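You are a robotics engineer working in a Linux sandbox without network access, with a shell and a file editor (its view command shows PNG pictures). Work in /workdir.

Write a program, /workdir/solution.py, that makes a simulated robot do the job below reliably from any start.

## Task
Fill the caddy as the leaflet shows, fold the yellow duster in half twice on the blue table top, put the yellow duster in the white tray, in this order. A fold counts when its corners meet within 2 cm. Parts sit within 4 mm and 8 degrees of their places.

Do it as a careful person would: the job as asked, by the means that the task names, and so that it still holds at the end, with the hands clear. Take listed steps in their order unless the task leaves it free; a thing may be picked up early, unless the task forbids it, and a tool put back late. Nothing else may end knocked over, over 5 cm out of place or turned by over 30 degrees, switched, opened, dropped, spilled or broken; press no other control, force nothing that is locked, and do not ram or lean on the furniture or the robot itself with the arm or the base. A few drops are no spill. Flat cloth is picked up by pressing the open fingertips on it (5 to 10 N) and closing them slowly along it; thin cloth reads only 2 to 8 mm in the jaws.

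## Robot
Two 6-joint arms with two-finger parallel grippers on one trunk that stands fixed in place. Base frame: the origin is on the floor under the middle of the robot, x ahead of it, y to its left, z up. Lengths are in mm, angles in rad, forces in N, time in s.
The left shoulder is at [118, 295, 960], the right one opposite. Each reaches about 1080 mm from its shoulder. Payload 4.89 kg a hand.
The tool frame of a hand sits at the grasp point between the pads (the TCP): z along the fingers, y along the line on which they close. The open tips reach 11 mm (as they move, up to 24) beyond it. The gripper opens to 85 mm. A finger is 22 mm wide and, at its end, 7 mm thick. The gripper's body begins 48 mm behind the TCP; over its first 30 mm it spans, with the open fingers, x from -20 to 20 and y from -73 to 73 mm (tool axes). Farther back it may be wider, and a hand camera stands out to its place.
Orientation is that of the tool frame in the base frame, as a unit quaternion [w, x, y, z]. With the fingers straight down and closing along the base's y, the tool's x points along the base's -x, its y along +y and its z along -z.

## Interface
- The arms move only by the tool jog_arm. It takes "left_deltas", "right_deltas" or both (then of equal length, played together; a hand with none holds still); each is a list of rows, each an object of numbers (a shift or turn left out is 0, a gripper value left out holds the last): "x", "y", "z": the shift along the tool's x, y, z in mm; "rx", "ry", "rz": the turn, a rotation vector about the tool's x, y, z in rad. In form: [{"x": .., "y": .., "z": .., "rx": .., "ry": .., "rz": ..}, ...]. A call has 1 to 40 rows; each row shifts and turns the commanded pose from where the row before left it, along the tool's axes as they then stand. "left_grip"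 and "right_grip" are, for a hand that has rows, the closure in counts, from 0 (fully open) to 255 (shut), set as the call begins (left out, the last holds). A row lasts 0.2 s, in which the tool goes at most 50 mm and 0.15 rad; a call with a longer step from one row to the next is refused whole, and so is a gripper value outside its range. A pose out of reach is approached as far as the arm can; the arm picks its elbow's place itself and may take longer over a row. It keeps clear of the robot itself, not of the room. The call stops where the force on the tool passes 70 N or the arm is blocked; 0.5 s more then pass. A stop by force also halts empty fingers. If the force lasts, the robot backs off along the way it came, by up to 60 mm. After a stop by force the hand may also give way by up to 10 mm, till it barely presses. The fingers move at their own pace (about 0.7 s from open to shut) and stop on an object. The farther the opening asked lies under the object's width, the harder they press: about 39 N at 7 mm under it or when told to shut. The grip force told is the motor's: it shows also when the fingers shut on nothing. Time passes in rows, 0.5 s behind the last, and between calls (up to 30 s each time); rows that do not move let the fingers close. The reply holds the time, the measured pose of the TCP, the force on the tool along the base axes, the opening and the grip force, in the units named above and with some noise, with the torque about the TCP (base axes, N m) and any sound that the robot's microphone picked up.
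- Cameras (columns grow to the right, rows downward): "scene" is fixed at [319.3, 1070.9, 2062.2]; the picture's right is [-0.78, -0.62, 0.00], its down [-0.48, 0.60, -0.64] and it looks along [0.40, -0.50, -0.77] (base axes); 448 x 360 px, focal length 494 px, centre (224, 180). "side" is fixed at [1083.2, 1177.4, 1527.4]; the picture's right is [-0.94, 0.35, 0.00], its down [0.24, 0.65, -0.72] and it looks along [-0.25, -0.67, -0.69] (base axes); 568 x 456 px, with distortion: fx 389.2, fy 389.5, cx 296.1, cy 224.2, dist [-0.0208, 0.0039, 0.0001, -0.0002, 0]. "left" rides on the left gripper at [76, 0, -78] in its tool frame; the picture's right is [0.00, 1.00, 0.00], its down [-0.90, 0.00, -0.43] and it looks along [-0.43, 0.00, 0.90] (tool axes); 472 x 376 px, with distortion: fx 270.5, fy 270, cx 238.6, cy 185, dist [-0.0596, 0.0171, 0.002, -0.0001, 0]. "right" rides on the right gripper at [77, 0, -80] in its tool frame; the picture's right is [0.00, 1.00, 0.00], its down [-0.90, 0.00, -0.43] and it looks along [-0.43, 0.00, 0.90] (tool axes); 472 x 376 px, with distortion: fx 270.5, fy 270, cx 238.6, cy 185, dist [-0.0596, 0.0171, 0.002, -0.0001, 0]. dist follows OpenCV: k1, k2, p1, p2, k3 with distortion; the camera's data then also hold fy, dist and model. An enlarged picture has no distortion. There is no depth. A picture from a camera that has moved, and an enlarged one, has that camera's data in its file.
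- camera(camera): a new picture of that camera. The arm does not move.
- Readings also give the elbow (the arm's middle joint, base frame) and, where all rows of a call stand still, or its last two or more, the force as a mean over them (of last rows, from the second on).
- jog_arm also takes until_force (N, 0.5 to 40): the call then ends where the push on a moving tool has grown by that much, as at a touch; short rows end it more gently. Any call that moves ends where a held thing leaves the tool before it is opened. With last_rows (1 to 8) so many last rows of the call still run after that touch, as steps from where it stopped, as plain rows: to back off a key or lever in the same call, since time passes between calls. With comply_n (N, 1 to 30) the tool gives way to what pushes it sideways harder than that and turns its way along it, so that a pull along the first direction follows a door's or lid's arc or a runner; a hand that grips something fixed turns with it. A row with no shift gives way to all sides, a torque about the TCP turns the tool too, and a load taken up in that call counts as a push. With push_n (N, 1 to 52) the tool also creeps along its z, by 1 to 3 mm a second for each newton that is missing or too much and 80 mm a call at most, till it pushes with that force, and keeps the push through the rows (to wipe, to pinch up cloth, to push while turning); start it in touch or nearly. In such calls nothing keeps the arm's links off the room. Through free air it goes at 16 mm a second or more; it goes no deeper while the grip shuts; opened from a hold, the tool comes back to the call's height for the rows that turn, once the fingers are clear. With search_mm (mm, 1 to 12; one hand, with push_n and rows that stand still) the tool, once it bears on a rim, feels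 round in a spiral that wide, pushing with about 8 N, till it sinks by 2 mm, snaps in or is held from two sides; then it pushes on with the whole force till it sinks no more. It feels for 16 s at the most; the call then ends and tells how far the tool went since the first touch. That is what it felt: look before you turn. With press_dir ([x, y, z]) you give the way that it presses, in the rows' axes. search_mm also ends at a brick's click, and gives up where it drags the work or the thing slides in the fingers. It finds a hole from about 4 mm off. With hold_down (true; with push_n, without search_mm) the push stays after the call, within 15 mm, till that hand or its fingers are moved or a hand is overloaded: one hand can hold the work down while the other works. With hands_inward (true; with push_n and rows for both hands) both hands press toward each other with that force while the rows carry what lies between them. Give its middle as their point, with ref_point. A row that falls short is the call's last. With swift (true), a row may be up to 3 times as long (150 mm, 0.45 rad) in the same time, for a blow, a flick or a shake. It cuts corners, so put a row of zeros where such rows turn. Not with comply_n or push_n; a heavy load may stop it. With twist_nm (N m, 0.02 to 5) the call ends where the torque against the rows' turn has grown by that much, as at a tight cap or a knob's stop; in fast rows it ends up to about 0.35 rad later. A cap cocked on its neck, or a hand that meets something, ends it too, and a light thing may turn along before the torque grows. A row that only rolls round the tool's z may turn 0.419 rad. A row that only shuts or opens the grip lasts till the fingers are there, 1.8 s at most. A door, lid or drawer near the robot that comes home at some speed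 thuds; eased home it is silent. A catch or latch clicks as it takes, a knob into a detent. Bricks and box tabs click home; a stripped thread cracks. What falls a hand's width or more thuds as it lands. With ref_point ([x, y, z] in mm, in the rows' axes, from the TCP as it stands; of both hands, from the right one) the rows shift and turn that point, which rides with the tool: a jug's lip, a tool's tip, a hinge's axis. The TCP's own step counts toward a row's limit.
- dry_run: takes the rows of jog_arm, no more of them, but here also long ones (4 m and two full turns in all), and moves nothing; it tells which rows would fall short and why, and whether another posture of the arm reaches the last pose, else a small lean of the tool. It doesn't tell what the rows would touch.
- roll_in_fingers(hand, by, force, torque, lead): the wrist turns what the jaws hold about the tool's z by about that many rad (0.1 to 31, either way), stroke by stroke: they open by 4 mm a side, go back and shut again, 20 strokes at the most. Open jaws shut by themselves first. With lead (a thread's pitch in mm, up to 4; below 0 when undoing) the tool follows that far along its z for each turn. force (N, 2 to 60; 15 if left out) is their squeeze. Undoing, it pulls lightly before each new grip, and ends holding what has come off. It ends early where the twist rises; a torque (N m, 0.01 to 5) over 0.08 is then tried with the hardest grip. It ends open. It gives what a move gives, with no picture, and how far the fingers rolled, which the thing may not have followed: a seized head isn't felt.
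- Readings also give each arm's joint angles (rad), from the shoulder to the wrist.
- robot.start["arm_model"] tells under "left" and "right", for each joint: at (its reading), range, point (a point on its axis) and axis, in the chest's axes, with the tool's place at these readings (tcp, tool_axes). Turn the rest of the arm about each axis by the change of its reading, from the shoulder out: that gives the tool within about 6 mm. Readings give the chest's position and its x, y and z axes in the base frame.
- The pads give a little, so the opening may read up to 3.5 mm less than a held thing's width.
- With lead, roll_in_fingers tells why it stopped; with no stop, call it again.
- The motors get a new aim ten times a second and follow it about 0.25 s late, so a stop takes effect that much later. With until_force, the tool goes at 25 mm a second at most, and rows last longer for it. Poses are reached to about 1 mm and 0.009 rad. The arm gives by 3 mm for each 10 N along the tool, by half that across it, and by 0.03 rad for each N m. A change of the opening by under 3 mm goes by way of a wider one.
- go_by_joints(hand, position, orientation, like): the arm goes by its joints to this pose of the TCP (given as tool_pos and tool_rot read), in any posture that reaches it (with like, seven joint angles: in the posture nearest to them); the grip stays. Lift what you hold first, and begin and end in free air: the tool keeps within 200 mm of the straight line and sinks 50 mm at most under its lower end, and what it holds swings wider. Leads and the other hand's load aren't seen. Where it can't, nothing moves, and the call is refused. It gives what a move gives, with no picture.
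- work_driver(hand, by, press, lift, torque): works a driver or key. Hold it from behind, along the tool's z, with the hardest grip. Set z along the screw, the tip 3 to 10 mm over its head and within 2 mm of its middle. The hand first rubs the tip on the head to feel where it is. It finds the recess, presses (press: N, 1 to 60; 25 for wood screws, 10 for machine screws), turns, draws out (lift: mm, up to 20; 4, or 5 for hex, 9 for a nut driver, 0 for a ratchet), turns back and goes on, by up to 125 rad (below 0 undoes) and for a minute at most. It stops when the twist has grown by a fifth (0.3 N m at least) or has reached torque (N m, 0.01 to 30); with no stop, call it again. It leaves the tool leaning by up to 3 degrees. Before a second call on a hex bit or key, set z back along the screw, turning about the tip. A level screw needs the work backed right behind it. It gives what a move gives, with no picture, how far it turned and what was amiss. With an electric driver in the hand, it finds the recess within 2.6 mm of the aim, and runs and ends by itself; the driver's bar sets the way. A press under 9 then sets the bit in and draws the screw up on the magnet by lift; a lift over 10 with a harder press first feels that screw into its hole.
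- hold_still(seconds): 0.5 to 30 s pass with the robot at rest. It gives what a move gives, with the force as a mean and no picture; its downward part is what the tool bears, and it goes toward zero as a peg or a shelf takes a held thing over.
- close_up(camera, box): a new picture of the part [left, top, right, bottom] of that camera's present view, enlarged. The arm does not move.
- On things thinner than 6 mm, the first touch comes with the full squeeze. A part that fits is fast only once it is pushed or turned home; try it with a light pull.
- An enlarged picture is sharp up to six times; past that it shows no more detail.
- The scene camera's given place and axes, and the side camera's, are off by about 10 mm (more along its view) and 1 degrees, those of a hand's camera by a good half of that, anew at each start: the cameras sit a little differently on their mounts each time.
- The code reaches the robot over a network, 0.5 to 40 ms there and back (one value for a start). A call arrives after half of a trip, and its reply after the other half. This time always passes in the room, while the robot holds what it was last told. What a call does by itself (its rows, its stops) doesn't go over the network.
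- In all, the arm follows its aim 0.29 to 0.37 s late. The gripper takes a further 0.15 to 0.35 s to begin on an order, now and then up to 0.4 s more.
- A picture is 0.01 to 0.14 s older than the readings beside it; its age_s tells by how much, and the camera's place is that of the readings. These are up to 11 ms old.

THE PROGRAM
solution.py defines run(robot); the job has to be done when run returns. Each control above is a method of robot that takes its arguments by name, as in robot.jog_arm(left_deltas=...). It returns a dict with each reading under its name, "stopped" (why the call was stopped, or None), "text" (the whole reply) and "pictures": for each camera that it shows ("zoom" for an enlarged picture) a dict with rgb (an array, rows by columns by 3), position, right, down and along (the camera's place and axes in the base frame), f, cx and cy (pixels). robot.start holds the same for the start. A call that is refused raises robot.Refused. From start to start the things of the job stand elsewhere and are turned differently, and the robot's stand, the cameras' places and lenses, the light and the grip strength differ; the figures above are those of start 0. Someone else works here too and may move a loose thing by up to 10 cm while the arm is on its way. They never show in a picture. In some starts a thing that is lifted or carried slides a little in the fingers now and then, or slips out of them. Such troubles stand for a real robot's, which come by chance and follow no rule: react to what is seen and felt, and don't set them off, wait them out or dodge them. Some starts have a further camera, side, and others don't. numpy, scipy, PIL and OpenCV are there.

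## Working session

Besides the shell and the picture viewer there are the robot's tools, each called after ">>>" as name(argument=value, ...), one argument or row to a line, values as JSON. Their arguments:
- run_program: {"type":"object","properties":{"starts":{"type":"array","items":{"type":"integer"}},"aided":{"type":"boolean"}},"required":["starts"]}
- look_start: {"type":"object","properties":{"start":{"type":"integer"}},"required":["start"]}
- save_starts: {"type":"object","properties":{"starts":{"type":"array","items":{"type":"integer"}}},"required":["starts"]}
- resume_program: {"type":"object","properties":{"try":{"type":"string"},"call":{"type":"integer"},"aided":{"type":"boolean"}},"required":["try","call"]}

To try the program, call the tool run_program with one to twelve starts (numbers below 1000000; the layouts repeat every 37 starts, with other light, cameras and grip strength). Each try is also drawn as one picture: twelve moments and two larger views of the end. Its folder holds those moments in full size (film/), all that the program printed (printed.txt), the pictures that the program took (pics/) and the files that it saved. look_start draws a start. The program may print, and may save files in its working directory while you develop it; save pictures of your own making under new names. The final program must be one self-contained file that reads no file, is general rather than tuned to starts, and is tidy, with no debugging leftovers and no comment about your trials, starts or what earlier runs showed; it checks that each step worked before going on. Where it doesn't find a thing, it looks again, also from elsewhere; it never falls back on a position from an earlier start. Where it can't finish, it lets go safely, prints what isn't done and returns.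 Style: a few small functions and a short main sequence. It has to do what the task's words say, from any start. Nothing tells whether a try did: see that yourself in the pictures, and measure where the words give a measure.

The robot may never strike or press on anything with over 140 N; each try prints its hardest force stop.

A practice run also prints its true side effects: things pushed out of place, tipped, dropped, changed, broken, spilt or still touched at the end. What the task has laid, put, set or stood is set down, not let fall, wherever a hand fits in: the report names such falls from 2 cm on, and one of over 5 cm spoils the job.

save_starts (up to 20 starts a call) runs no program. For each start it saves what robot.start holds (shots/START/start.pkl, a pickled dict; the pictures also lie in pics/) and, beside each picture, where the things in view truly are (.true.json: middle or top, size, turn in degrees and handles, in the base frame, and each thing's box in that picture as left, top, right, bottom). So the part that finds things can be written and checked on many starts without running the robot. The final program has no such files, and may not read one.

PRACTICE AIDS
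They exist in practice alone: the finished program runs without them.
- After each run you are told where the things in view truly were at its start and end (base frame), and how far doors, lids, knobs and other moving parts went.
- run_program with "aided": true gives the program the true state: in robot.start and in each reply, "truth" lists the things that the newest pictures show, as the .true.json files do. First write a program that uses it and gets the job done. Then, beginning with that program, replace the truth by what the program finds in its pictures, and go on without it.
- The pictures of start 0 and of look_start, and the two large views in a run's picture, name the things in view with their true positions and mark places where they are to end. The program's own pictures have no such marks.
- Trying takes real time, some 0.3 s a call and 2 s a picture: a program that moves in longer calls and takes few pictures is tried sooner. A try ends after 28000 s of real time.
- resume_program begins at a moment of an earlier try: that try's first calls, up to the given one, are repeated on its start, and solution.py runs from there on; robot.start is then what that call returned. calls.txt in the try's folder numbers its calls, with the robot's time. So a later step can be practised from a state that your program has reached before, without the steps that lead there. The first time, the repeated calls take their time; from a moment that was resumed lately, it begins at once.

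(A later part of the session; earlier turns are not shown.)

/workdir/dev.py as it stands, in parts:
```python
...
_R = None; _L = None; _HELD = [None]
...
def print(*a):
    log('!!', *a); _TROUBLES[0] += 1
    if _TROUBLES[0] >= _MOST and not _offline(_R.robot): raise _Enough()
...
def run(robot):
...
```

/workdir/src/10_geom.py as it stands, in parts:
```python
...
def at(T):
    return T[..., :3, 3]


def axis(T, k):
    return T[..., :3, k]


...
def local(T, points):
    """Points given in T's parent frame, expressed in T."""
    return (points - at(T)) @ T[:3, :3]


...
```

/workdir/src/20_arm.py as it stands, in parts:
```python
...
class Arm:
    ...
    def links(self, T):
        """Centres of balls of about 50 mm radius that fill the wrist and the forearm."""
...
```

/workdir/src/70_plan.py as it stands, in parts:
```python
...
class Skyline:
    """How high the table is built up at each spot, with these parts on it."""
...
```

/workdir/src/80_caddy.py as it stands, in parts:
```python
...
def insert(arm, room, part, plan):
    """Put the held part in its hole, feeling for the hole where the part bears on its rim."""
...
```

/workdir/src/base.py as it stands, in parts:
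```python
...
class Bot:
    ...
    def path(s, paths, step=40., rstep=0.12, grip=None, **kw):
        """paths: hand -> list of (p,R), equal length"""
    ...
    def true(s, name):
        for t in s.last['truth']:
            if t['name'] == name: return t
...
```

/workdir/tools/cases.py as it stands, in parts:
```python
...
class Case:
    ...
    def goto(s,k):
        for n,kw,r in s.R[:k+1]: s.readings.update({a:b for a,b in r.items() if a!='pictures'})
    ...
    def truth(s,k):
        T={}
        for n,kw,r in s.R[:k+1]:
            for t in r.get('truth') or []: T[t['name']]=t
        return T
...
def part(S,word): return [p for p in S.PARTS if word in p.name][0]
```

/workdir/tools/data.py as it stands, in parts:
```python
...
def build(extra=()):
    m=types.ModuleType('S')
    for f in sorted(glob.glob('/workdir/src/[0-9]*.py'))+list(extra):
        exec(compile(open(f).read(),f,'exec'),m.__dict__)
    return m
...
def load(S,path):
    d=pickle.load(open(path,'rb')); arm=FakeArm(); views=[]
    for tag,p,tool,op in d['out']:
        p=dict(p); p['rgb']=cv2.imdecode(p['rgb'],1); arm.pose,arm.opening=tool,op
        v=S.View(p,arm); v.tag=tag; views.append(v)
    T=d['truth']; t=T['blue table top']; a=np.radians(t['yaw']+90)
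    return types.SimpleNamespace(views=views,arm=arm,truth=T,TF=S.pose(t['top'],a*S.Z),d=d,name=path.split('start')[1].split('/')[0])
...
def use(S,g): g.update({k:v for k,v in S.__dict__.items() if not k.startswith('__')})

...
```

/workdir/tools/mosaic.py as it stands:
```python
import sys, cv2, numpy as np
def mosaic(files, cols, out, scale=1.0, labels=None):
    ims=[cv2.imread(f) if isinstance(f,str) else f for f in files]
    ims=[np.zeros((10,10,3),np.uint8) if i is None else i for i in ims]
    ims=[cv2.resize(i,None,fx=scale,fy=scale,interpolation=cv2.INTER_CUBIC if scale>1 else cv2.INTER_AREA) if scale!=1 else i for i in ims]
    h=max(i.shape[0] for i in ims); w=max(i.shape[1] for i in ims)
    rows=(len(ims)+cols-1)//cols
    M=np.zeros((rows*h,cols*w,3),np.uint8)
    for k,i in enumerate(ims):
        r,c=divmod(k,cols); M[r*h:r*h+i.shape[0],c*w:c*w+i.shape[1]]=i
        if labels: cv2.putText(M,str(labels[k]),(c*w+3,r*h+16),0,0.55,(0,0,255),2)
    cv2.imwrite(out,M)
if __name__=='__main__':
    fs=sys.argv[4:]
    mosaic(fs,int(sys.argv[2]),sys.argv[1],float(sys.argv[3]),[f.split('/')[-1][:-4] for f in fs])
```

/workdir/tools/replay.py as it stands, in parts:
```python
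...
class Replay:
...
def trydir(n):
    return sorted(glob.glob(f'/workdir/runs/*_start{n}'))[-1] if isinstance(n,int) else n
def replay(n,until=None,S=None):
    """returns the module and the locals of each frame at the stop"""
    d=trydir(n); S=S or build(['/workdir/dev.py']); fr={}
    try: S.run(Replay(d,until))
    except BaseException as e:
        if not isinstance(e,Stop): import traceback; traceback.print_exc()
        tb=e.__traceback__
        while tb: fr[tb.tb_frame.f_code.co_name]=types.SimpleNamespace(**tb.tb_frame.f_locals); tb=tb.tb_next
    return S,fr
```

>>> run_program(
  starts=[114,117,120,123,128,134,139,146],
  aided=true,
)

```text
start 114: the program ran to its end; ended at 496 s after 306 calls; force stops 0; side effects: none; picture: runs/018_start114/film.png
truly, at the start (base frame, mm): cleaner bottle middle [803.0, 249.0, 779.0], turned 68.0 degrees; oil bottle middle [635.0, 267.0, 752.0], turned 179.0 degrees; graphite tube middle [730.0, 425.0, 794.0], turned -90.0 degrees; wheel gauge middle [623.0, 369.0, 766.0], turned -119.0 degrees; grease pot middle [740.0, 367.0, 766.0], turned 95.0 degrees; abrasive block middle [640.0, 428.0, 765.0], turned -90.0 degrees; wheel brush middle [687.0, 425.0, 767.0], turned -90.0 degrees; yellow duster middle [723.0, 95.0, 758.0], its own corners [[765.0, 120.0, 741.0], [810.0, 53.0, 763.0], [641.0, 91.0, 741.0], [654.0, 184.0, 741.0]], 23% lying open; blue table top top [880.0, 150.0, 740.0], turned -90.0 degrees; white tray inside top [815.0, -184.0, 744.0], turned -116.0 degrees; small parts board middle [765.0, 420.0, 744.0], turned -90.0 degrees; track care caddy middle [848.0, 420.0, 760.0], turned -90.0 degrees; white tray middle [815.0, -184.0, 751.0], turned -116.0 degrees
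truly, at the end (base frame, mm): cleaner bottle middle [875.0, 483.0, 796.0], turned 99.0 degrees; oil bottle middle [873.0, 425.0, 796.0], turned -166.0 degrees; graphite tube middle [871.0, 382.0, 802.0], turned -62.0 degrees; wheel gauge middle [870.0, 341.0, 774.0], turned -90.0 degrees; grease pot middle [821.0, 485.0, 774.0], turned 73.0 degrees; abrasive block middle [820.0, 423.0, 773.0], turned -91.0 degrees; wheel brush middle [818.0, 355.0, 775.0], turned -91.0 degrees; yellow duster middle [723.0, 95.0, 758.0], its own corners [[765.0, 120.0, 741.0], [810.0, 53.0, 763.0], [641.0, 91.0, 741.0], [654.0, 184.0, 741.0]], 23% lying open; blue table top top [880.0, 150.0, 740.0], turned -90.0 degrees; white tray inside top [815.0, -184.0, 744.0], turned -116.0 degrees; track care caddy middle [847.0, 418.0, 760.0], turned -91.0 degrees; small parts board middle [766.0, 420.0, 744.0], turned -90.0 degrees; caddy leaflet middle [1046.0, 499.0, 873.0], turned -86.0 degrees

start 117: the program ran to its end; ended at 527 s after 327 calls; force stops 0; side effects: none; picture: runs/018_start117/film.png
truly, at the start (base frame, mm): cleaner bottle middle [900.0, -203.0, 788.0], turned -135.0 degrees; oil bottle middle [791.0, -444.0, 779.0], turned 134.0 degrees; graphite tube middle [852.0, -251.0, 794.0], turned -135.0 degrees; wheel gauge middle [679.0, -229.0, 751.0], turned -119.0 degrees; grease pot middle [821.0, -313.0, 766.0], turned 53.0 degrees; abrasive block middle [791.0, -185.0, 765.0], turned -135.0 degrees; wheel brush middle [755.0, -232.0, 767.0], turned 135.0 degrees; yellow duster middle [614.0, -480.0, 758.0], its own corners [[661.0, -491.0, 741.0], [646.0, -570.0, 763.0], [553.0, -424.0, 741.0], [628.0, -368.0, 741.0]], 23%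 lying open; blue table top top [764.0, -551.0, 740.0], turned -135.0 degrees; white tray inside top [416.0, -746.0, 744.0], turned -168.0 degrees; white tray middle [416.0, -746.0, 751.0], turned -168.0 degrees
truly, at the end (base frame, mm): cleaner bottle middle [988.0, -314.0, 796.0], turned -136.0 degrees; oil bottle middle [948.0, -355.0, 796.0], turned 140.0 degrees; graphite tube middle [917.0, -383.0, 802.0], turned -136.0 degrees; wheel gauge middle [887.0, -414.0, 774.0], turned 45.0 degrees; grease pot middle [951.0, -277.0, 774.0], turned 60.0 degrees; abrasive block middle [907.0, -321.0, 773.0], turned -136.0 degrees; wheel brush middle [859.0, -368.0, 775.0], turned 45.0 degrees; yellow duster middle [614.0, -480.0, 758.0], its own corners [[661.0, -491.0, 741.0], [646.0, -570.0, 763.0], [553.0, -424.0, 741.0], [628.0, -368.0, 741.0]], 23% lying open; blue table top top [764.0, -551.0, 740.0], turned -135.0 degrees; track care caddy middle [923.0, -342.0, 760.0], turned -136.0 degrees; small parts board middle [873.0, -279.0, 744.0], turned -135.0 degrees; caddy leaflet middle [1097.0, -441.0, 873.0], turned -138.0 degrees; green t-shirt middle [862.0, -692.0, 775.0], its own corners (two of the hem, then the upper outer ends) [[808.0, -632.0, 742.0], [875.0, -672.0, 741.0], [804.0, -773.0, 741.0], [871.0, -597.0, 743.0]], the middle of its top edge [890.0, -794.0, 742.0], 18% lying open

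start 120: the program ran to its end; ended at 477 s after 285 calls; force stops 0; side effects: none; picture: runs/018_start120/film.png
truly, at the start (base frame, mm): cleaner bottle middle [829.0, -203.0, 788.0], turned -135.0 degrees; oil bottle middle [634.0, -322.0, 752.0], turned 128.0 degrees; graphite tube middle [781.0, -251.0, 794.0], turned -135.0 degrees; wheel gauge middle [782.0, -58.0, 757.0], turned -10.0 degrees; grease pot middle [541.0, -328.0, 757.0], turned -76.0 degrees; abrasive block middle [657.0, -374.0, 756.0], turned 62.0 degrees; wheel brush middle [717.0, -240.0, 767.0], turned 105.0 degrees; yellow duster middle [543.0, -480.0, 758.0], its own corners [[591.0, -491.0, 741.0], [575.0, -570.0, 763.0], [483.0, -424.0, 741.0], [557.0, -368.0, 741.0]], 23% lying open; blue table top top [693.0, -551.0, 740.0], turned -135.0 degrees; white tray inside top [364.0, -770.0, 744.0], turned -143.0 degrees; white tray middle [364.0, -770.0, 751.0], turned -143.0 degrees; green t-shirt middle [791.0, -692.0, 775.0], its own corners (two of the hem, then the upper outer ends) [[738.0, -632.0, 742.0], [804.0, -672.0, 741.0], [734.0, -773.0, 741.0], [800.0, -597.0, 743.0]], the middle of its top edge [820.0, -794.0, 742.0], 18% lying open
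truly, at the end (base frame, mm): cleaner bottle middle [924.0, -315.0, 796.0], turned -148.0 degrees; oil bottle middle [882.0, -355.0, 796.0], turned -1.0 degrees; graphite tube middle [851.0, -384.0, 802.0], turned -141.0 degrees; wheel gauge middle [822.0, -413.0, 774.0], turned -135.0 degrees; grease pot middle [886.0, -277.0, 774.0], turned -77.0 degrees; abrasive block middle [843.0, -319.0, 773.0], turned 45.0 degrees; wheel brush middle [793.0, -367.0, 775.0], turned 45.0 degrees; yellow duster middle [543.0, -480.0, 758.0], its own corners [[591.0, -491.0, 741.0], [575.0, -570.0, 763.0], [483.0, -424.0, 741.0], [557.0, -368.0, 741.0]], 23% lying open; blue table top top [693.0, -551.0, 740.0], turned -135.0 degrees; white tray inside top [364.0, -770.0, 744.0], turned -143.0 degrees; track care caddy middle [858.0, -341.0, 760.0], turned -135.0 degrees; small parts board middle [803.0, -280.0, 744.0], turned -135.0 degrees; caddy leaflet middle [1039.0, -470.0, 873.0], turned -136.0 degrees

start 123: the program ran to its end; ended at 549 s after 348 calls; force stops 0; side effects: none; picture: runs/018_start123/film.png
truly, at the start (base frame, mm): cleaner bottle middle [829.0, -203.0, 788.0], turned -135.0 degrees; oil bottle middle [613.0, -336.0, 779.0], turned -123.0 degrees; graphite tube middle [781.0, -251.0, 794.0], turned -135.0 degrees; wheel gauge middle [709.0, -254.0, 766.0], turned 164.0 degrees; grease pot middle [671.0, -184.0, 763.0], turned -140.0 degrees; abrasive block middle [685.0, -370.0, 750.0], turned 168.0 degrees; wheel brush middle [541.0, -330.0, 758.0], turned 31.0 degrees; yellow duster middle [543.0, -480.0, 758.0], its own corners [[591.0, -491.0, 741.0], [575.0, -570.0, 763.0], [483.0, -424.0, 741.0], [557.0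, -368.0, 741.0]], 23% lying open; blue table top top [693.0, -551.0, 740.0], turned -135.0 degrees; white tray inside top [419.0, -744.0, 744.0], turned -127.0 degrees; white tray middle [419.0, -744.0, 751.0], turned -127.0 degrees; model shunter middle [562.0, 654.0, 794.0], turned -45.0 degrees; open wagon middle [693.0, 524.0, 785.0], turned -45.0 degrees
truly, at the end (base frame, mm): cleaner bottle middle [927.0, -310.0, 796.0], turned -149.0 degrees; oil bottle middle [886.0, -350.0, 796.0], turned -116.0 degrees; graphite tube middle [856.0, -380.0, 802.0], turned -143.0 degrees; wheel gauge middle [826.0, -410.0, 774.0], turned 45.0 degrees; grease pot middle [889.0, -271.0, 774.0], turned -155.0 degrees; abrasive block middle [844.0, -316.0, 773.0], turned 45.0 degrees; wheel brush middle [796.0, -364.0, 775.0], turned 45.0 degrees; yellow duster middle [543.0, -480.0, 758.0], its own corners [[591.0, -491.0, 741.0], [575.0, -570.0, 763.0], [483.0, -424.0, 741.0], [557.0, -368.0, 741.0]], 23% lying open; blue table top top [693.0, -551.0, 740.0], turned -135.0 degrees; white tray inside top [419.0, -744.0, 744.0], turned -127.0 degrees; track care caddy middle [861.0, -338.0, 760.0], turned -135.0 degrees; small parts board middle [803.0, -279.0, 744.0], turned -135.0 degrees; caddy leaflet middle [1091.0, -441.0, 873.0], turned -129.0 degrees; model shunter middle [562.0, 654.0, 794.0], turned -45.0 degrees; open wagon middle [693.0, 524.0, 785.0], turned -45.0 degrees

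start 128: the program ran to its end; ended at 512 s after 292 calls; force stops 0; side effects: none; picture: runs/018_start128/film.png
truly, at the start (base frame, mm): cleaner bottle middle [726.0, -237.0, 788.0], turned -160.0 degrees; oil bottle middle [655.0, -151.0, 752.0], turned 45.0 degrees; graphite tube middle [817.0, -215.0, 794.0], turned -135.0 degrees; wheel gauge middle [822.0, -261.0, 766.0], turned 83.0 degrees; grease pot middle [761.0, -304.0, 766.0], turned 12.0 degrees; abrasive block middle [614.0, -270.0, 756.0], turned 98.0 degrees; wheel brush middle [725.0, -129.0, 764.0], turned 136.0 degrees; yellow duster middle [579.0, -444.0, 758.0], its own corners [[626.0, -456.0, 741.0], [610.0, -535.0, 763.0], [518.0, -388.0, 741.0], [592.0, -332.0, 741.0]], 23% lying open; blue table top top [729.0, -516.0, 740.0], turned -135.0 degrees; white tray inside top [361.0, -677.0, 744.0], turned -129.0 degrees; white tray middle [361.0, -677.0, 751.0], turned -129.0 degrees
truly, at the end (base frame, mm): cleaner bottle middle [955.0, -277.0, 796.0], turned -158.0 degrees; oil bottle middle [915.0, -318.0, 796.0], turned -134.0 degrees; graphite tube middle [885.0, -347.0, 802.0], turned -132.0 degrees; wheel gauge middle [855.0, -377.0, 774.0], turned 45.0 degrees; grease pot middle [918.0, -239.0, 774.0], turned 13.0 degrees; abrasive block middle [874.0, -282.0, 773.0], turned -135.0 degrees; wheel brush middle [825.0, -330.0, 775.0], turned -135.0 degrees; yellow duster middle [579.0, -444.0, 758.0], its own corners [[626.0, -456.0, 741.0], [610.0, -535.0, 763.0], [518.0, -388.0, 741.0], [592.0, -332.0, 741.0]], 23% lying open; blue table top top [729.0, -516.0, 740.0], turned -135.0 degrees; white tray inside top [361.0, -677.0, 744.0], turned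 -129.0 degrees; track care caddy middle [890.0, -304.0, 760.0], turned -135.0 degrees; small parts board middle [838.0, -244.0, 744.0], turned -135.0 degrees; caddy leaflet middle [1077.0, -414.0, 873.0], turned -139.0 degrees; open wagon middle [728.0, 559.0, 785.0], turned -45.0 degrees; green t-shirt middle [827.0, -656.0, 775.0], its own corners (two of the hem, then the upper outer ends) [[773.0, -596.0, 742.0], [840.0, -637.0, 741.0], [769.0, -738.0, 741.0], [836.0, -562.0, 743.0]], the middle of its top edge [855.0, -759.0, 742.0], 18% lying open

start 134: the program ran to its end; ended at 667 s after 410 calls; force stops 0; side effects: none; picture: runs/018_start134/film.png
truly, at the start (base frame, mm): cleaner bottle middle [713.0, 291.0, 757.0], turned 0.0 degrees; oil bottle middle [706.0, 423.0, 788.0], turned 147.0 degrees; graphite tube middle [780.0, 475.0, 794.0], turned -90.0 degrees; wheel gauge middle [635.0, 405.0, 747.0], turned 14.0 degrees; grease pot middle [842.0, 261.0, 757.0], turned 68.0 degrees; abrasive block middle [654.0, 205.0, 756.0], turned -127.0 degrees; wheel brush middle [654.0, 472.0, 764.0], turned -162.0 degrees; yellow duster middle [773.0, 145.0, 758.0], its own corners [[815.0, 170.0, 741.0], [860.0, 103.0, 763.0], [691.0, 141.0, 741.0], [704.0, 234.0, 741.0]], 23% lying open; blue table top top [930.0, 200.0, 740.0], turned -90.0 degrees; white tray inside top [821.0, -151.0, 744.0], turned -112.0 degrees; white tray middle [821.0, -151.0, 751.0], turned -112.0 degrees; small parts board middle [815.0, 470.0, 744.0], turned -90.0 degrees
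truly, at the end (base frame, mm): cleaner bottle middle [925.0, 538.0, 796.0], turned 45.0 degrees; oil bottle middle [923.0, 480.0, 796.0], turned 148.0 degrees; graphite tube middle [925.0, 436.0, 802.0], turned -65.0 degrees; wheel gauge middle [924.0, 395.0, 774.0], turned -89.0 degrees; grease pot middle [871.0, 538.0, 774.0], turned 44.0 degrees; abrasive block middle [735.0, 322.0, 750.0], turned 89.0 degrees; wheel brush middle [871.0, 406.0, 775.0], turned -90.0 degrees; yellow duster middle [773.0, 145.0, 758.0], its own corners [[815.0, 170.0, 741.0], [860.0, 103.0, 763.0], [691.0, 141.0, 741.0], [704.0, 234.0, 741.0]], 23% lying open; blue table top top [930.0, 200.0, 740.0], turned -90.0 degrees; white tray inside top [821.0, -151.0, 744.0], turned -112.0 degrees; track care caddy middle [898.0, 471.0, 760.0], turned -90.0 degrees; small parts board middle [815.0, 470.0, 744.0], turned -90.0 degrees; caddy leaflet middle [1097.0, 534.0, 873.0], turned -95.0 degrees; green t-shirt middle [1099.0, 170.0, 775.0], its own corners (two of the hem, then the upper outer ends) [[1018.0, 175.0, 742.0], [1094.0, 193.0, 741.0], [1115.0, 72.0, 741.0], [1038.0, 243.0, 743.0]], the middle of its top edge [1191.0, 117.0, 742.0], 18% lying open

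start 139: the program ran to its end; ended at 482 s after 303 calls; force stops 0; side effects: none; picture: runs/018_start139/film.png
truly, at the start (base frame, mm): cleaner bottle middle [899.0, -133.0, 788.0], turned -135.0 degrees; oil bottle middle [721.0, -155.0, 788.0], turned -78.0 degrees; graphite tube middle [852.0, -180.0, 794.0], turned -135.0 degrees; wheel gauge middle [659.0, -189.0, 757.0], turned 5.0 degrees; grease pot middle [822.0, -239.0, 766.0], turned 89.0 degrees; abrasive block middle [791.0, -114.0, 765.0], turned -135.0 degrees; wheel brush middle [763.0, -298.0, 748.0], turned 154.0 degrees; yellow duster middle [614.0, -409.0, 758.0], its own corners [[661.0, -421.0, 741.0], [646.0, -499.0, 763.0], [553.0, -353.0, 741.0], [628.0, -297.0, 741.0]], 23% lying open; blue table top top [764.0, -481.0, 740.0], turned -135.0 degrees; white tray inside top [435.0, -663.0, 744.0], turned -148.0 degrees; white tray middle [435.0, -663.0, 751.0], turned -148.0 degrees
truly, at the end (base frame, mm): cleaner bottle middle [996.0, -239.0, 796.0], turned -144.0 degrees; oil bottle middle [956.0, -281.0, 796.0], turned -95.0 degrees; graphite tube middle [925.0, -311.0, 802.0], turned -137.0 degrees; wheel gauge middle [896.0, -340.0, 774.0], turned -134.0 degrees; grease pot middle [959.0, -201.0, 774.0], turned 83.0 degrees; abrasive block middle [915.0, -246.0, 773.0], turned -135.0 degrees; wheel brush middle [867.0, -294.0, 775.0], turned -135.0 degrees; yellow duster middle [614.0, -409.0, 758.0], its own corners [[661.0, -421.0, 741.0], [646.0, -499.0, 763.0], [553.0, -353.0, 741.0], [628.0, -297.0, 741.0]], 23% lying open; blue table top top [764.0, -481.0, 740.0], turned -135.0 degrees; white tray inside top [435.0, -663.0, 744.0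], turned -148.0 degrees; track care caddy middle [931.0, -268.0, 760.0], turned -135.0 degrees; small parts board middle [874.0, -208.0, 744.0], turned -135.0 degrees; caddy leaflet middle [1128.0, -363.0, 873.0], turned -137.0 degrees; green t-shirt middle [862.0, -621.0, 775.0], its own corners (two of the hem, then the upper outer ends) [[808.0, -561.0, 742.0], [875.0, -602.0, 741.0], [804.0, -702.0, 741.0], [871.0, -527.0, 743.0]], the middle of its top edge [890.0, -723.0, 742.0], 18% lying open

start 146: the program ran to its end; ended at 476 s after 314 calls; force stops 0; side effects: none; picture: runs/018_start146/film.png
truly, at the start (base frame, mm): cleaner bottle middle [636.0, 454.0, 779.0], turned -92.0 degrees; oil bottle middle [789.0, 226.0, 779.0], turned -138.0 degrees; graphite tube middle [780.0, 475.0, 794.0], turned -90.0 degrees; wheel gauge middle [700.0, 550.0, 766.0], turned -90.0 degrees; grease pot middle [914.0, 307.0, 757.0], turned 74.0 degrees; abrasive block middle [702.0, 437.0, 765.0], turned 63.0 degrees; wheel brush middle [694.0, 325.0, 748.0], turned 22.0 degrees; yellow duster middle [773.0, 145.0, 758.0], its own corners [[815.0, 170.0, 741.0], [860.0, 103.0, 763.0], [691.0, 141.0, 741.0], [704.0, 234.0, 741.0]], 23% lying open; blue table top top [930.0, 200.0, 740.0], turned -90.0 degrees; white tray inside top [854.0, -190.0, 744.0], turned -56.0 degrees; small parts board middle [815.0, 470.0, 744.0], turned -90.0 degrees; track care caddy middle [898.0, 470.0, 760.0], turned -90.0 degrees
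truly, at the end (base frame, mm): cleaner bottle middle [925.0, 537.0, 796.0], turned -80.0 degrees; oil bottle middle [923.0, 479.0, 796.0], turned 175.0 degrees; graphite tube middle [923.0, 435.0, 802.0], turned -55.0 degrees; wheel gauge middle [924.0, 394.0, 774.0], turned -90.0 degrees; grease pot middle [870.0, 537.0, 774.0], turned 95.0 degrees; abrasive block middle [702.0, 437.0, 765.0], turned 63.0 degrees; wheel brush middle [694.0, 325.0, 748.0], turned 22.0 degrees; yellow duster middle [773.0, 145.0, 758.0], its own corners [[815.0, 170.0, 741.0], [860.0, 103.0, 763.0], [691.0, 141.0, 741.0], [704.0, 234.0, 741.0]], 23% lying open; blue table top top [930.0, 200.0, 740.0], turned -90.0 degrees; white tray inside top [854.0, -190.0, 744.0], turned -56.0 degrees; small parts board middle [815.0, 470.0, 744.0], turned -90.0 degrees; track care caddy middle [898.0, 470.0, 760.0], turned -90.0 degrees; green t-shirt middle [1099.0, 170.0, 775.0], its own corners (two of the hem, then the upper outer ends) [[1018.0, 175.0, 742.0], [1094.0, 193.0, 741.0], [1115.0, 72.0, 741.0], [1038.0, 243.0, 743.0]], the middle of its top edge [1191.0, 117.0, 742.0], 18% lying open; caddy leaflet middle [1097.0, 520.0, 873.0], turned -91.0 degrees
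```

```bash
cd /workdir; for s in 114 117 120 123 128 139; do echo "== $s"; grep -v "inspect .* 2 ok\|seated True ok" runs/018_start$s/log.txt | cut -c1-170; done
```

```text
== 114
   52 #31 room [868.5 152.1 739.5] 1.17 caddy [ 0.2  0.1 10.5] mount [0.3 2.3 2.5]
   80 #52 survey
   96 #58 plan 5.92 tilts 29 59 open 41.40 41.40
  121 #70 hold kept true [-0.3  0.9  2.4]/0(1)
  230 #140 lowered 12.88
  262 #149 caddy True 2 [-0.9 -0.7 10.5]
  293 #170 caddy True 1 [-0.2 -0.6 10.5]
  322 #187   moved grease pot [-52.  -4.   0.] 0
  323 #189 !! the grease pot has moved
  350 #212 survey
  481 #297 lowered 13.66
  484 #298   stop: stopped in row 1 (left hand): it sank and bears again, or is held from two sides; the commanded pose is now th
  496 #306 end, cpu 55.26
== 117
   49 #31 room [ 762.8 -544.5  740. ] -44.93 caddy [-0.3  0.4 11. ] mount [-2.3 -2.9  5.4]
   74 #52 survey
  162 #106 hold [-3.6  0.1  2.7 -0.   3.9 -0. ] true [ 4.3  0.1 -2.2]/4(0)
  168 #112 lowered 12.39
  187 #113   moved oil bottle [-7. -2.  0.] 0
  187 #113   moved track care caddy [-7. -2.  0.] 0
  198 #121 caddy True 2 [-0.6 -0.4 11. ]
  198 #121 seated False [ 6.4  0.2 -0.7]/0(0)
  210 #130 !! the cleaner bottle was not found
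  237 #153 survey clea:[-1.5  0.7 11.8]/1(0)
  267 #165 plan 6.26 tilts 45 45 open 30.20 30.20
  351 #217 lowered 12.50
  360 #218   stop: stopped in row 1 (right hand): it sank and bears again, or is held from two sides; the commanded pose is now t
  372 #226 caddy True 2 [-0.7  0.  11. ]
  457 #284 lowered 13.93
  464 #285   stop: stopped in row 1 (right hand): it sank and bears again, or is held from two sides; the commanded pose is now t
  511 #318 lowered 12.86
  514 #319   stop: stopped in row 1 (right hand): it sank and bears again, or is held from two sides; the commanded pose is now t
  527 #327 end, cpu 63.10
== 120
   51 #31 room [ 692.8 -544.5  740. ] -44.90 caddy [ 0.5  0.4 11. ] mount [  3.4   0.3 -20.4]
   77 #52 survey
   94 #58 plan 8.21 tilts 29 60 open 36.40 41.40
  179 #108 lowered 12.61
  190 #109   moved oil bottle [-3. -4.  0.] 0
  190 #109   moved track care caddy [-3. -3.  0.] 0
  190 #109   stop: stopped in row 1 (right hand): it sank and bears again, or is held from two sides; the commanded pose is now t
  202 #117 caddy True 2 [-0.4 -0.7 11. ]
  202 #117 seated False [ 3.7  5.2 -0.8]/1(0)
  245 #141 hold kept true [-0.6  1.1  4.5]/0(1)
  250 #147 lowered 17.36
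  260 #148   stop: stopped in row 1 (right hand): it sank and bears again, or is held from two sides; the commanded pose is now t
  272 #156 caddy True 2 [ 0.6  0.1 11. ]
  302 #177 caddy True 1 [-0.2  0.  11. ]
  356 #212 lowered 13.39
  365 #213   stop: stopped in row 1 (right hand): it sank and bears again, or is held from two sides; the commanded pose is now t
  377 #221 caddy True 2 [ 0.6 -0.8 11. ]
  477 #285 end, cpu 50.62
== 123
   49 #31 room [ 698.8 -551.3  739.9] -44.87 caddy [-0.2  0.6 10.9] mount [ 1.   2.1 -9.9]
   76 #52 survey grea:[ 309.8 -427.4   -2.8]/89(26)
  166 #105 hold [ 1.3 -0.1 12.9  0.  -0.4 -0. ] true ok/0(0)
  290 #184   moved caddy leaflet [ 13. -20.   0.] 0
  298 #190   moved caddy leaflet [ 16. -12.  10.] 6
  309 #196   moved caddy leaflet [ -6.  11. -10.] 0
  379 #241   stop: stopped in row 11 (right hand): the held thing left the tool; the commanded pose is now the measured one
  379 #241 !! a move stopped in row 11 (right hand): the held thing left the tool; the commanded pose is now the measured one
  405 #264 survey
  438 #282 hold kept true [-0.6  0.9  3.8]/0(0)
  445 #288 lowered 3.97
  465 #302 plan 12.67 tilts 30 60 open 66.00 58.00
  465 #302 plan 5.89 tilts 44 45 open 66.00 66.00
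  498 #317 aside abrasive block True
  549 #348 end, cpu 63.51
== 128
   50 #31 room [ 728.4 -509.9  740. ] -44.92 caddy [-0.1 -0.5 11. ] mount [ 4.9 -2.2 -4. ]
   76 #52 survey
   92 #58 plan 5.84 tilts 44 45 open 41.40 41.40
  128 #78 lowered 12.49
  189 #106 hold [-3.5  0.1  3.8  0.   3.2 -0. ] true [ 5.  -0.3 -2. ]/3(0)
  195 #112 lowered 12.09
  214 #113   moved oil bottle [-4. -2.  0.] 0
  214 #113   moved track care caddy [-4. -2.  0.] 0
  225 #121 caddy True 2 [ 0.2 -0.8 11. ]
  225 #121 seated False [ 5.9 -0.5 -1.3]/1(0)
  316 #180 lowered 12.56
  323 #181   stop: stopped in row 1 (right hand): it sank and bears again, or is held from two sides; the commanded pose is now t
  423 #249 lowered 13.63
  456 #258 caddy True 2 [ 0.5 -0.6 11. ]
  490 #278 hold kept true [-0.7  0.2  2.1]/0(1)
  494 #283 lowered 15.01
  499 #284   stop: stopped in row 1 (right hand): it sank and bears again, or is held from two sides; the commanded pose is now t
  512 #292 end, cpu 49.25
== 139
   50 #31 room [ 762.9 -473.6  739.6] -44.87 caddy [-0.1  0.3 10.6] mount [0.1 1.8 1.3]
   76 #52 survey
  117 #70 hold [ 3.1  0.1 -3.2  0.  -4.   0. ] true [-3.6  0.   2.4]/4(1)
  124 #76 lowered 3.69
  341 #219 plan None
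  341 #219 plan 6.90 tilts 44 45 open 56.00 56.00
  374 #236 aside wheel brush True
  412 #262 lowered 13.50
  420 #263   stop: stopped in row 1 (right hand): it sank and bears again, or is held from two sides; the commanded pose is now t
  482 #303 end, cpu 53.62
```

```bash
cd /workdir; for s in 134 146; do echo "== $s"; cat runs/018_start$s/log.txt | cut -c1-170; done
```

```text
== 134
   52 #31 room [925.9 196.  739.5] 0.04 caddy [ 0.6  0.2 10.5] mount [-3.  -3.6  5.3]
   80 #52 survey
   97 #58 inspect oil bottle 2 ok/0(0)
  136 #84 seated True ok/0(0)
  145 #90 inspect cleaner bottle 2 ok/90(90)
  145 #90 plan 5.59 tilts 30 59 open 50.00 50.00
  166 #100   stop: stopped in row 8 (left hand): the held thing left the tool; the commanded pose is now the measured one
  166 #100 !! a move stopped in row 8 (left hand): the held thing left the tool; the commanded pose is now the measured one
  196 #123 survey
  209 #129 inspect cleaner bottle 2 ok/90(90)
  209 #129 plan 5.59 tilts 30 59 open 50.00 50.00
  258 #157 seated True ok/0(0)
  268 #163 inspect wheel gauge 2 ok/90(90)
  268 #163 plan 6.92 tilts 30 59 open 37.80 37.80
  295 #179 lowered 13.58
  299 #180   stop: stopped in row 1 (left hand): it sank and bears again, or is held from two sides; the commanded pose is now th
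  313 #188 seated True ok/1(0)
  322 #194 inspect graphite tube 2 ok/0(0)
  362 #221 seated True ok/0(0)
  370 #227 inspect grease pot 2 ok/0(0)
  390 #239   stop: stopped in row 9 (left hand): the held thing left the tool; the commanded pose is now the measured one
  390 #239 !! a move stopped in row 9 (left hand): the held thing left the tool; the commanded pose is now the measured one
  417 #262 survey
  429 #268 inspect grease pot 2 ok/0(0)
  456 #288 lowered 12.33
  465 #289   stop: stopped in row 1 (left hand): it sank and bears again, or is held from two sides; the commanded pose is now th
  477 #297 seated True ok/0(0)
  486 #303 inspect wheel brush 2 ok/20(20)
  515 #322 lowered 13.56
  518 #323   stop: stopped in row 1 (left hand): it sank and bears again, or is held from two sides; the commanded pose is now th
  532 #331 seated True ok/0(0)
  541 #337 inspect abrasive block 2 ok/180(0)
  563 #349   stop: stopped in row 11 (left hand): the held thing left the tool; the commanded pose is now the measured one
  563 #349 !! a move stopped in row 11 (left hand): the held thing left the tool; the commanded pose is now the measured one
  591 #372 survey
  602 #378 inspect abrasive block 2 ok/90(90)
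  602 #378 plan None
  602 #378 plan 6.19 tilts 45 45 open 66.00 66.00
  639 #394 aside abrasive block True
  649 #400 inspect abrasive block 2 ok/180(180)
  668 #410   stop: stopped in row 9 (left hand): the held thing left the tool; the commanded pose is now the measured one
  668 #410 !! a move stopped in row 9 (left hand): the held thing left the tool; the commanded pose is now the measured one
  668 #410 end, cpu 69.38
== 146
   51 #31 room [923.3 204.4 740.1] -0.00 caddy [-1.5  0.2 11.1] mount [-1.8 -0.4 -4.1]
   78 #52 survey
   96 #58 inspect oil bottle 2 ok/0(0)
  120 #72 hold kept true [-1.7 -0.2 -0.9]/0(1)
  139 #86 seated True ok/0(0)
  148 #92 inspect cleaner bottle 2 ok/0(0)
  171 #106 hold kept true [-2.6 -1.8  0.6]/0(0)
  190 #120 seated True ok/0(0)
  198 #126 inspect wheel gauge 2 ok/180(0)
  220 #140 hold kept true [-1.   0.2  1.5]/0(1)
  238 #153 seated True ok/1(0)
  246 #159 inspect graphite tube 2 ok/0(0)
  288 #187 seated True ok/0(0)
  296 #193 inspect grease pot 2 ok/0(0)
  336 #221 seated True ok/1(0)
  345 #227 inspect wheel brush 2 ok/90(90)
  345 #227 plan None
  345 #227 plan None
  345 #227 plan None
  345 #227 plan None
  345 #227 plan None
  345 #227 plan None
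  345 #227 plan None
  345 #227 plan None
  345 #227 plan None
  345 #227 aside wheel brush False
  345 #227 !! the wheel brush cannot be got at
  377 #250 survey
  388 #256 inspect wheel brush 2 ok/88(90)
  388 #256 plan None
  388 #256 plan None
  388 #256 plan None
  388 #256 plan None
  388 #256 plan None
  388 #256 plan None
  388 #256 plan None
  388 #256 plan None
  388 #256 plan None
  388 #256 aside wheel brush False
  388 #256 !! the wheel brush cannot be got at
  420 #279 survey
  431 #285 inspect wheel brush 2 [-1.8 -0.1  0.1]/90(90)
  431 #285 plan None
  431 #285 plan None
  431 #285 plan None
  431 #285 plan None
  431 #285 plan None
  431 #285 plan None
  431 #285 plan None
  431 #285 plan None
  431 #285 plan None
  431 #285 aside wheel brush False
  431 #285 !! the wheel brush cannot be got at
  464 #308 survey
  476 #314 inspect wheel brush 2 ok/88(90)
  476 #314 plan None
  476 #314 plan None
  476 #314 plan None
  476 #314 plan None
  476 #314 plan None
  476 #314 plan None
  476 #314 plan None
  476 #314 plan None
  476 #314 plan None
  476 #314 aside wheel brush False
  476 #314 !! the wheel brush cannot be got at
  476 #314 end, cpu 80.88
```

```bash
cd /workdir; cat tools/cases.py tools/pics.py; sed -n 180,198p runs/018_start123/calls.txt | cut -c1-150; grep -n "" runs/018_start123/log.txt | sed -n 5,20p | cut -c1-120
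```

```text
"""Case(S, dir): room and arm after explore (cached), views and truth at any call."""
import sys,os; sys.path.insert(0,'/workdir/tools')
from replay import *
class Case:
    def __init__(s,S,d,fresh=False):
        s.S,s.d=S,trydir(d); s.name=s.d.split('start')[-1]; s.R=records(s.d); f=s.d+'/room.pkl'
        rb=Replay(s.d); s.readings=dict(rb.start); arms=[S.Arm(rb,n,s.readings) for n in ('left','right')]
        if fresh or not os.path.exists(f):
            table=S.find_table(rb,arms); main,helper=sorted(arms,key=lambda a:S.norm(a.shoulder-S.at(table))); S.park(helper)
            room=S.explore(main,table)
            pickle.dump((main.name,main.mount_error,main.balance,{k:v for k,v in room.__dict__.items() if k not in('chart','fine')}),open(f,'wb'))
        name,me,bal,rd=pickle.load(open(f,'rb'))
        s.arm,s.helper=arms if name=='left' else arms[::-1]; s.arm.mount_error,s.arm.balance=me,bal
        s.room=S.Room(rd['table']); s.room.__dict__.update(rd)
    def goto(s,k):
        for n,kw,r in s.R[:k+1]: s.readings.update({a:b for a,b in r.items() if a!='pictures'})
    def view(s,k):
        s.goto(k); p=list(decode(s.R[k][2])['pictures'].values())[0]; return s.S.View(p,s.arm)
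    def pictured(s,a,b): return [k for k in range(a,min(b+1,len(s.R))) if s.R[k][2].get('pictures')]
    def truth(s,k):
        T={}
        for n,kw,r in s.R[:k+1]:
            for t in r.get('truth') or []: T[t['name']]=t
        return T
    def log(s): return [(int(l.split('#')[1].split()[0]),l.split('#')[1].split(None,1)[1].strip()) for l in open(s.d+'/log.txt') if ' #' in l]
def part(S,word): return [p for p in S.PARTS if word in p.name][0]
"""pics.py cols scale start:call ... : pictures of the given calls of the newest try at each start"""
import sys; sys.path.insert(0,'/workdir/tools')
from replay import *
F=[];L=[];C={}
for a in sys.argv[3:]:
    n,c=a.split(':'); d=trydir(int(n)) if '_' not in n else '/workdir/runs/'+n.replace('_','_start')
    R=C.setdefault(d,None) or records(d); C[d]=R
    lo,hi=(list(map(int,c.split('-')))*2)[:2]
    ks=[k for k in range(lo,min(hi+1,len(R))) if R[k][2].get('pictures')] or [max(k for k in range(lo+1) if R[k][2].get('pictures'))]
    for k in ks:
        for p in R[k][2]['pictures'].values(): F.append(p['file']); L.append(f'{n}:{k}')
mosaic(F,int(sys.argv[1]),'/workdir/view/a.png',float(sys.argv[2]),L)
180 281.9 s close_up
181 285.6 s jog_arm
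182 286.6 s hold_still
183 286.6 s close_up
184 289.7 s jog_arm
185 290.7 s hold_still
186 290.7 s close_up
187 294.0 s jog_arm
188 295.0 s hold_still
189 295.1 s close_up
190 298.1 s jog_arm
191 299.2 s hold_still
192 299.2 s close_up
193 304.3 s jog_arm
194 305.3 s hold_still
195 305.3 s close_up
196 309.4 s jog_arm
197 310.5 s hold_still
198 310.5 s close_up
5:  143 #91 inspect cleaner bottle 2 ok/0(0)
6:  166 #105 hold [ 1.3 -0.1 12.9  0.  -0.4 -0. ] true ok/0(0)
7:  185 #119 seated True ok/1(0)
8:  194 #125 inspect wheel gauge 2 ok/180(0)
9:  238 #151 seated True ok/1(0)
10:  246 #157 inspect graphite tube 2 ok/0(0)
11:  287 #183 seated True ok/0(0)
12:  290 #184   moved caddy leaflet [ 13. -20.   0.] 0
13:  298 #190   moved caddy leaflet [ 16. -12.  10.] 6
14:  309 #196   moved caddy leaflet [ -6.  11. -10.] 0
15:  310 #198 inspect grease pot 2 ok/26(26)
16:  350 #225 seated True ok/0(0)
17:  359 #231 inspect wheel brush 2 ok/0(0)
18:  379 #241   stop: stopped in row 11 (right hand): the held thing left the tool; the commanded pose is now the measur
19:  379 #241 !! a move stopped in row 11 (right hand): the held thing left the tool; the commanded pose is now the meas
20:  405 #264 survey
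```

```bash
cd /workdir; cat > /tmp/a.py <<'E'
import sys; sys.path.insert(0,'tools')
from data import *
from cases import *
S=build(); use(S,globals())
c=Case(S,123); room=c.room
np.set_printoptions(suppress=True,precision=0,linewidth=200)
for k in (181,184,187,190,193,196):
    c.goto(k); T=c.arm.pose
    print(k,local(room.table,at(T)),'z',(axis(T,2)@room.table[:3,:3]*100),'elbow',local(room.table,np.array(c.readings['right_elbow'])))
    print(local(room.table,c.arm.links(T))[:8].T)
    t=c.truth(k).get('caddy leaflet'); print('leaflet',t and local(room.table,np.array(t['centre'])), t and t['yaw'])
sky=Skyline(room,[])
cv2.imwrite('view/a.png',cv2.resize(np.uint8(np.clip(sky.heights,0,255))[::-1,::-1],None,fx=.6,fy=.6))
E
python3 /tmp/a.py; python3 - <<'E'
import json,glob
for i in (12,):
    for f in glob.glob(f'/workdir/shots/{i}/pics/*true.json'):
        for t in json.load(open(f)) if isinstance(json.load(open(f)),list) else json.load(open(f))['things']:
            if 'leaflet' in t['name']: print(f,t)
E
```

```text
181 [-20. 283. 216.] z [ 19. -32. -93.] elbow [-306.  -84.  443.]
[[-132.  -99.  -65.  -93.  -60.  -23.  -66.  -99.]
 [ 288.  324.  361.  251.  221.  187.  163.  126.]
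 [ 452.  446.  441.  452.  452.  452.  451.  450.]]
leaflet [169. 354. 133.] -130.0
184 [203. 179. 195.] z [ 32. -11. -94.] elbow [-226. -157.  416.]
[[ 41.  83. 125.  69.  93. 119.  71.  29.]
 [155. 181. 206. 109.  71.  28.  17.  -9.]
 [400. 411. 423. 400. 400. 400. 402. 404.]]
leaflet [192. 349. 133.] -127.0
187 [237.  79. 237.] z [  4.  32. -95.] elbow [-213. -255.  461.]
[[ 132.  179.  227.  146.  159.  172.  123.   76.]
 [ -25.  -12.    2.  -77. -120. -169. -167. -181.]
 [ 453.  460.  466.  453.  453.  453.  454.  455.]]
leaflet [192. 349. 133.] -127.0
190 [231. 128. 182.] z [ 22.  23. -95.] elbow [-220. -222.  460.]
[[  89.  134.  178.  109.  126.  144.   96.   51.]
 [  37.   54.   72.  -14.  -56. -102. -105. -123.]
 [ 383.  397.  412.  383.  383.  383.  392.  402.]]
leaflet [212. 351. 143.] -129.0
193 [-285.  288.  172.] z [ 14. -30. -94.] elbow [-425. -114.  548.]
[[-363. -341. -318. -316. -276. -232. -266. -287.]
 [ 275.  318.  361.  250.  229.  205.  173.  132.]
 [ 422.  411.  400.  422.  422.  422.  437.  452.]]
leaflet [212. 351. 143.] -129.0
196 [-222.  203.  160.] z [-27.  28. -92.] elbow [-406. -235.  604.]
[[-235. -196. -158. -200. -172. -140. -180. -212.]
 [  72.  104.  136.   30.   -4.  -43.  -56.  -83.]
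 [ 386.  385.  383.  386.  386.  386.  412.  439.]]
leaflet [200. 355. 133.] -129.0
```

View /workdir/view/a.png

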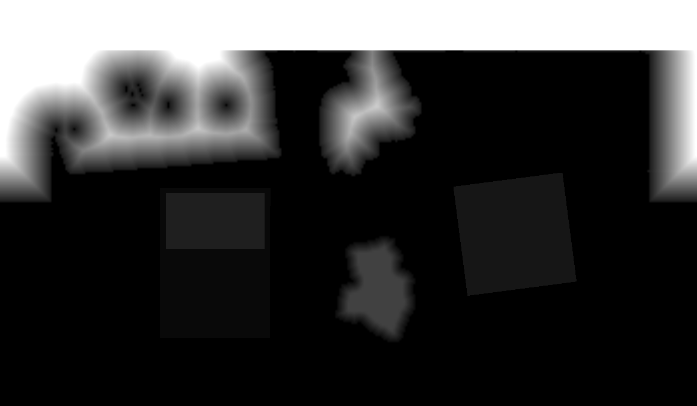

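```bash
cd /workdir; python3 tools/pics.py 3 1 146:222-227 146:213 146:30; cat > /tmp/a.py <<'E'
import sys; sys.path.insert(0,'tools')
from data import *
from cases import *
S=build(); use(S,globals())
c=Case(S,146); room=c.room
np.set_printoptions(suppress=True,precision=0,linewidth=200)
print(local(room.table,at(room.board)),[(n,local(room.table,np.array(t['centre'])),t['yaw']) for n,t in c.truth(227).items() if 'brush' in n or 'abra' in n])
E
python3 /tmp/a.py
```

```text
[-110.  265.    9.] [('abrasive block', array([-221.,  233.,   25.]), 63.0), ('wheel brush', array([-229.,  121.,    8.]), 22.0)]
```

View /workdir/view/a.png

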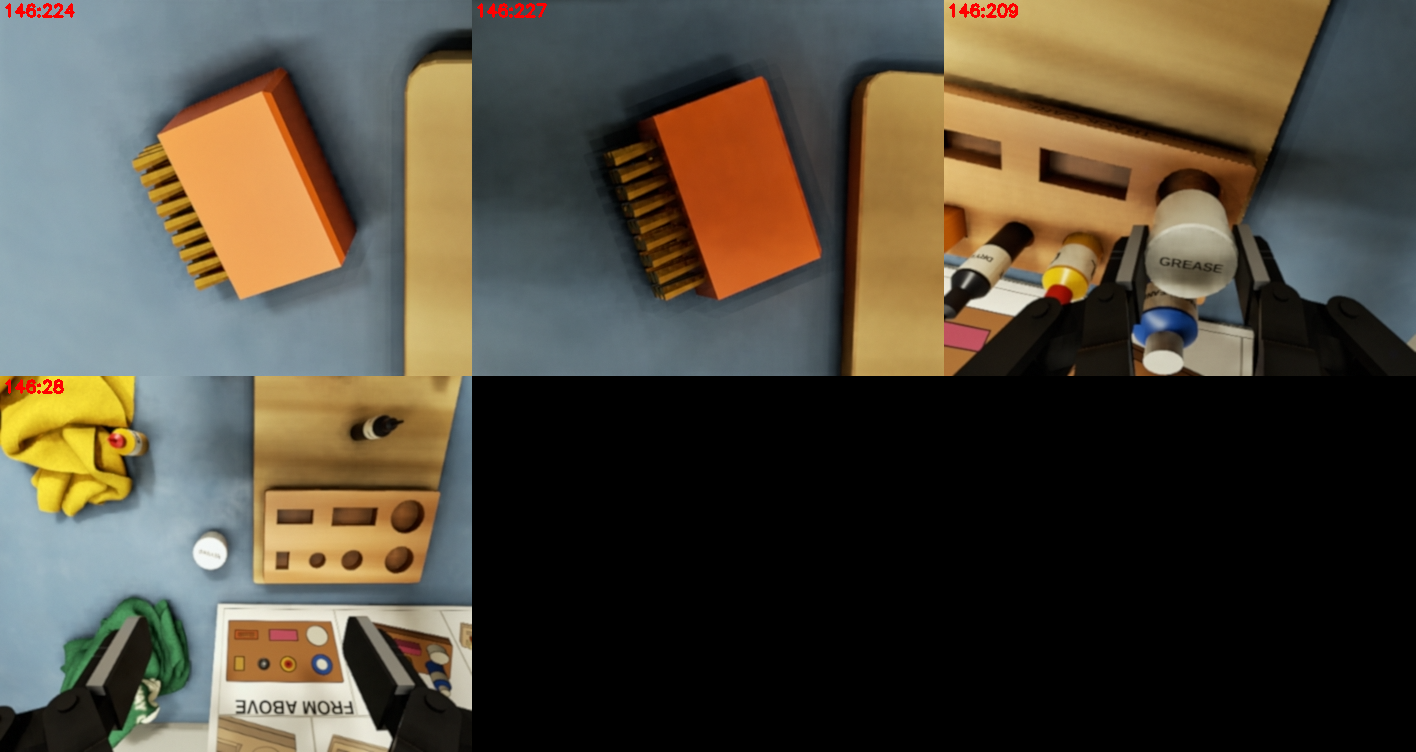

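```bash
cd /workdir; cat tools/replay.py tools/data.py | head -90; cat > /tmp/holds.py <<'E'
import sys; sys.path.insert(0,'/workdir/tools')
from data import *
from replay import *
for n in map(int,sys.argv[1:]):
    S=build(['/workdir/dev.py']); out=[]
    g=S.seen_hold; sn=S.snap; last=[None]
    def snap(*a,**k):
        last[0]=sn(*a,**k); return last[0]
    S.snap=snap
    def sh(arm,part,hold):
        r=g(arm,part,hold); v=last[0]
        out.append(dict(k=len(S._R.calls)-1,name=part.name,hold=hold,tool=arm.pose,res=r,truth=S._R.truth.get(part.name),v=dict(rgb=v.rgb.astype('uint8'),clear=v.clear.astype('uint8'),f=v.f,centre=v.centre,size=v.size,told=v.camera)))
        return r
    S.seen_hold=sh
    try: S.run(Replay(trydir(n)))
    except BaseException as e: print(n,repr(e)[:100])
    pickle.dump(out,open(f'/tmp/holds_{n}.pkl','wb'))
E
```

```text
"""replay(dir, hook): run the current sources offline on a try's recorded replies."""
import sys; sys.path.insert(0,'/workdir/tools')
from data import *
class Stop(BaseException): pass
def records(d):
    f=open(d+'/rec.pkl','rb'); out=[]
    while True:
        try: out.append(pickle.load(f))
        except Exception: break
    files=sorted((x for x in glob.glob(d+'/pics/*.png') if '/000_' not in x),key=lambda x:int(x.split('/')[-1].split('_')[0]))
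    slots=[p for n,k,r in out[1:] for p in r.get('pictures',{}).values()]
    for p,x in zip(slots[::-1],files[::-1]): p['file']=x
    for n,p in out[0][2]['pictures'].items(): p['file']=d+f'/pics/000_{n}.png'
    return out
def decode(r):
    r=dict(r); r['pictures']={n:dict(p,rgb=cv2.imread(p['file'])[:,:,::-1].copy()) for n,p in r['pictures'].items()}; return r
class Replay:
    replay=True
    class Refused(Exception): pass
    def __init__(s,d,until=None): s.recs=records(d); s.start=decode(s.recs[0][2]); s.k=0; s.until=until
    def __getattr__(s,name):
        def call(**k):
            s.k+=1
            if s.k>=len(s.recs) or (s.until and s.k>s.until): raise Stop()
            n,_,r=s.recs[s.k]
            if n!=name: print('diverged at',s.k,n,name); raise Stop()
            if 'refused' in r: raise s.Refused(r['refused'])
            return decode(r)
        return call
def trydir(n):
    return sorted(glob.glob(f'/workdir/runs/*_start{n}'))[-1] if isinstance(n,int) else n
def replay(n,until=None,S=None):
    """returns the module and the locals of each frame at the stop"""
    d=trydir(n); S=S or build(['/workdir/dev.py']); fr={}
    try: S.run(Replay(d,until))
    except BaseException as e:
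        if not isinstance(e,Stop): import traceback; traceback.print_exc()
        tb=e.__traceback__
        while tb: fr[tb.tb_frame.f_code.co_name]=types.SimpleNamespace(**tb.tb_frame.f_locals); tb=tb.tb_next
    return S,fr
"""Offline access to the collected picture sets."""
import sys,pickle,glob,types; sys.path.insert(0,'/workdir/tools'); sys.path.insert(0,'/workdir')
import numpy as np, cv2
from mosaic import mosaic
def build(extra=()):
    m=types.ModuleType('S')
    for f in sorted(glob.glob('/workdir/src/[0-9]*.py'))+list(extra):
        exec(compile(open(f).read(),f,'exec'),m.__dict__)
    return m
class FakeArm:
    def __init__(s): s.mount_error=np.eye(4); s.balance=None; s.pose=None; s.opening=None
def load(S,path):
    d=pickle.load(open(path,'rb')); arm=FakeArm(); views=[]
    for tag,p,tool,op in d['out']:
        p=dict(p); p['rgb']=cv2.imdecode(p['rgb'],1); arm.pose,arm.opening=tool,op
        v=S.View(p,arm); v.tag=tag; views.append(v)
    T=d['truth']; t=T['blue table top']; a=np.radians(t['yaw']+90)
    return types.SimpleNamespace(views=views,arm=arm,truth=T,TF=S.pose(t['top'],a*S.Z),d=d,name=path.split('start')[1].split('/')[0])
def sets(): return sorted(glob.glob('/workdir/runs/*/data.pkl'))
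def bgr(v): return np.clip(v.rgb[:,:,::-1],0,255).astype(np.uint8).copy()
def calibrate(S,D):
    t=D.truth['track care caddy']; T=S.pose(np.array(t['centre'])*[1,1,0]+[0,0,771],np.radians(t['yaw']+90)*S.Z)
    vs=[D.views[i] for i in (1,2,3,4,5,7,11,12)]
    D.caddy,q=S.fit_edges(S.CADDY,T,vs,(9,9,9,6,6,4,3,2,1.5,1.5),[30,30,30,0,0,.1],calibrate=True); return q
def true_pose(S,D,part):
    """upright parts only"""
    t=D.truth[part.name]; return S.pose(np.array(t['centre'])-[0,0,t['size'][2]/2],np.radians(t['yaw']+90)*S.Z)
def draw(S,v,shape,T,im=None,s=1,col=(0,255,0)):
    im=cv2.resize(bgr(v),None,fx=s,fy=s,interpolation=cv2.INTER_CUBIC) if im is None else im
    p,t=shape.edges(S.local(T,S.at(v.camera)))
    for q in (v.project(S.carry(T,p))+.5)*s-.5: cv2.circle(im,tuple(np.round(q*4).astype(int).tolist()),4,col,-1,cv2.LINE_AA,2)
    return im
def use(S,g): g.update({k:v for k,v in S.__dict__.items() if not k.startswith('__')})

PAL=dict(table=(120,80,40),wood=(90,130,150),brass=(0,120,120),white=(255,255,255),black=(60,60,60),yellow=(0,255,255),blue=(255,0,0),red=(0,0,255),pink=(200,100,255),orange=(0,120,255))
def classes(v):
    im=np.zeros(v.rgb.shape,np.uint8); im[:]=(0,90,0)
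    for n in ['brass','table','wood','white','black','yellow','blue','red','pink','orange']: im[v.shows[n]]=PAL[n]
    im[v.clear==0]//=3
    return im
```

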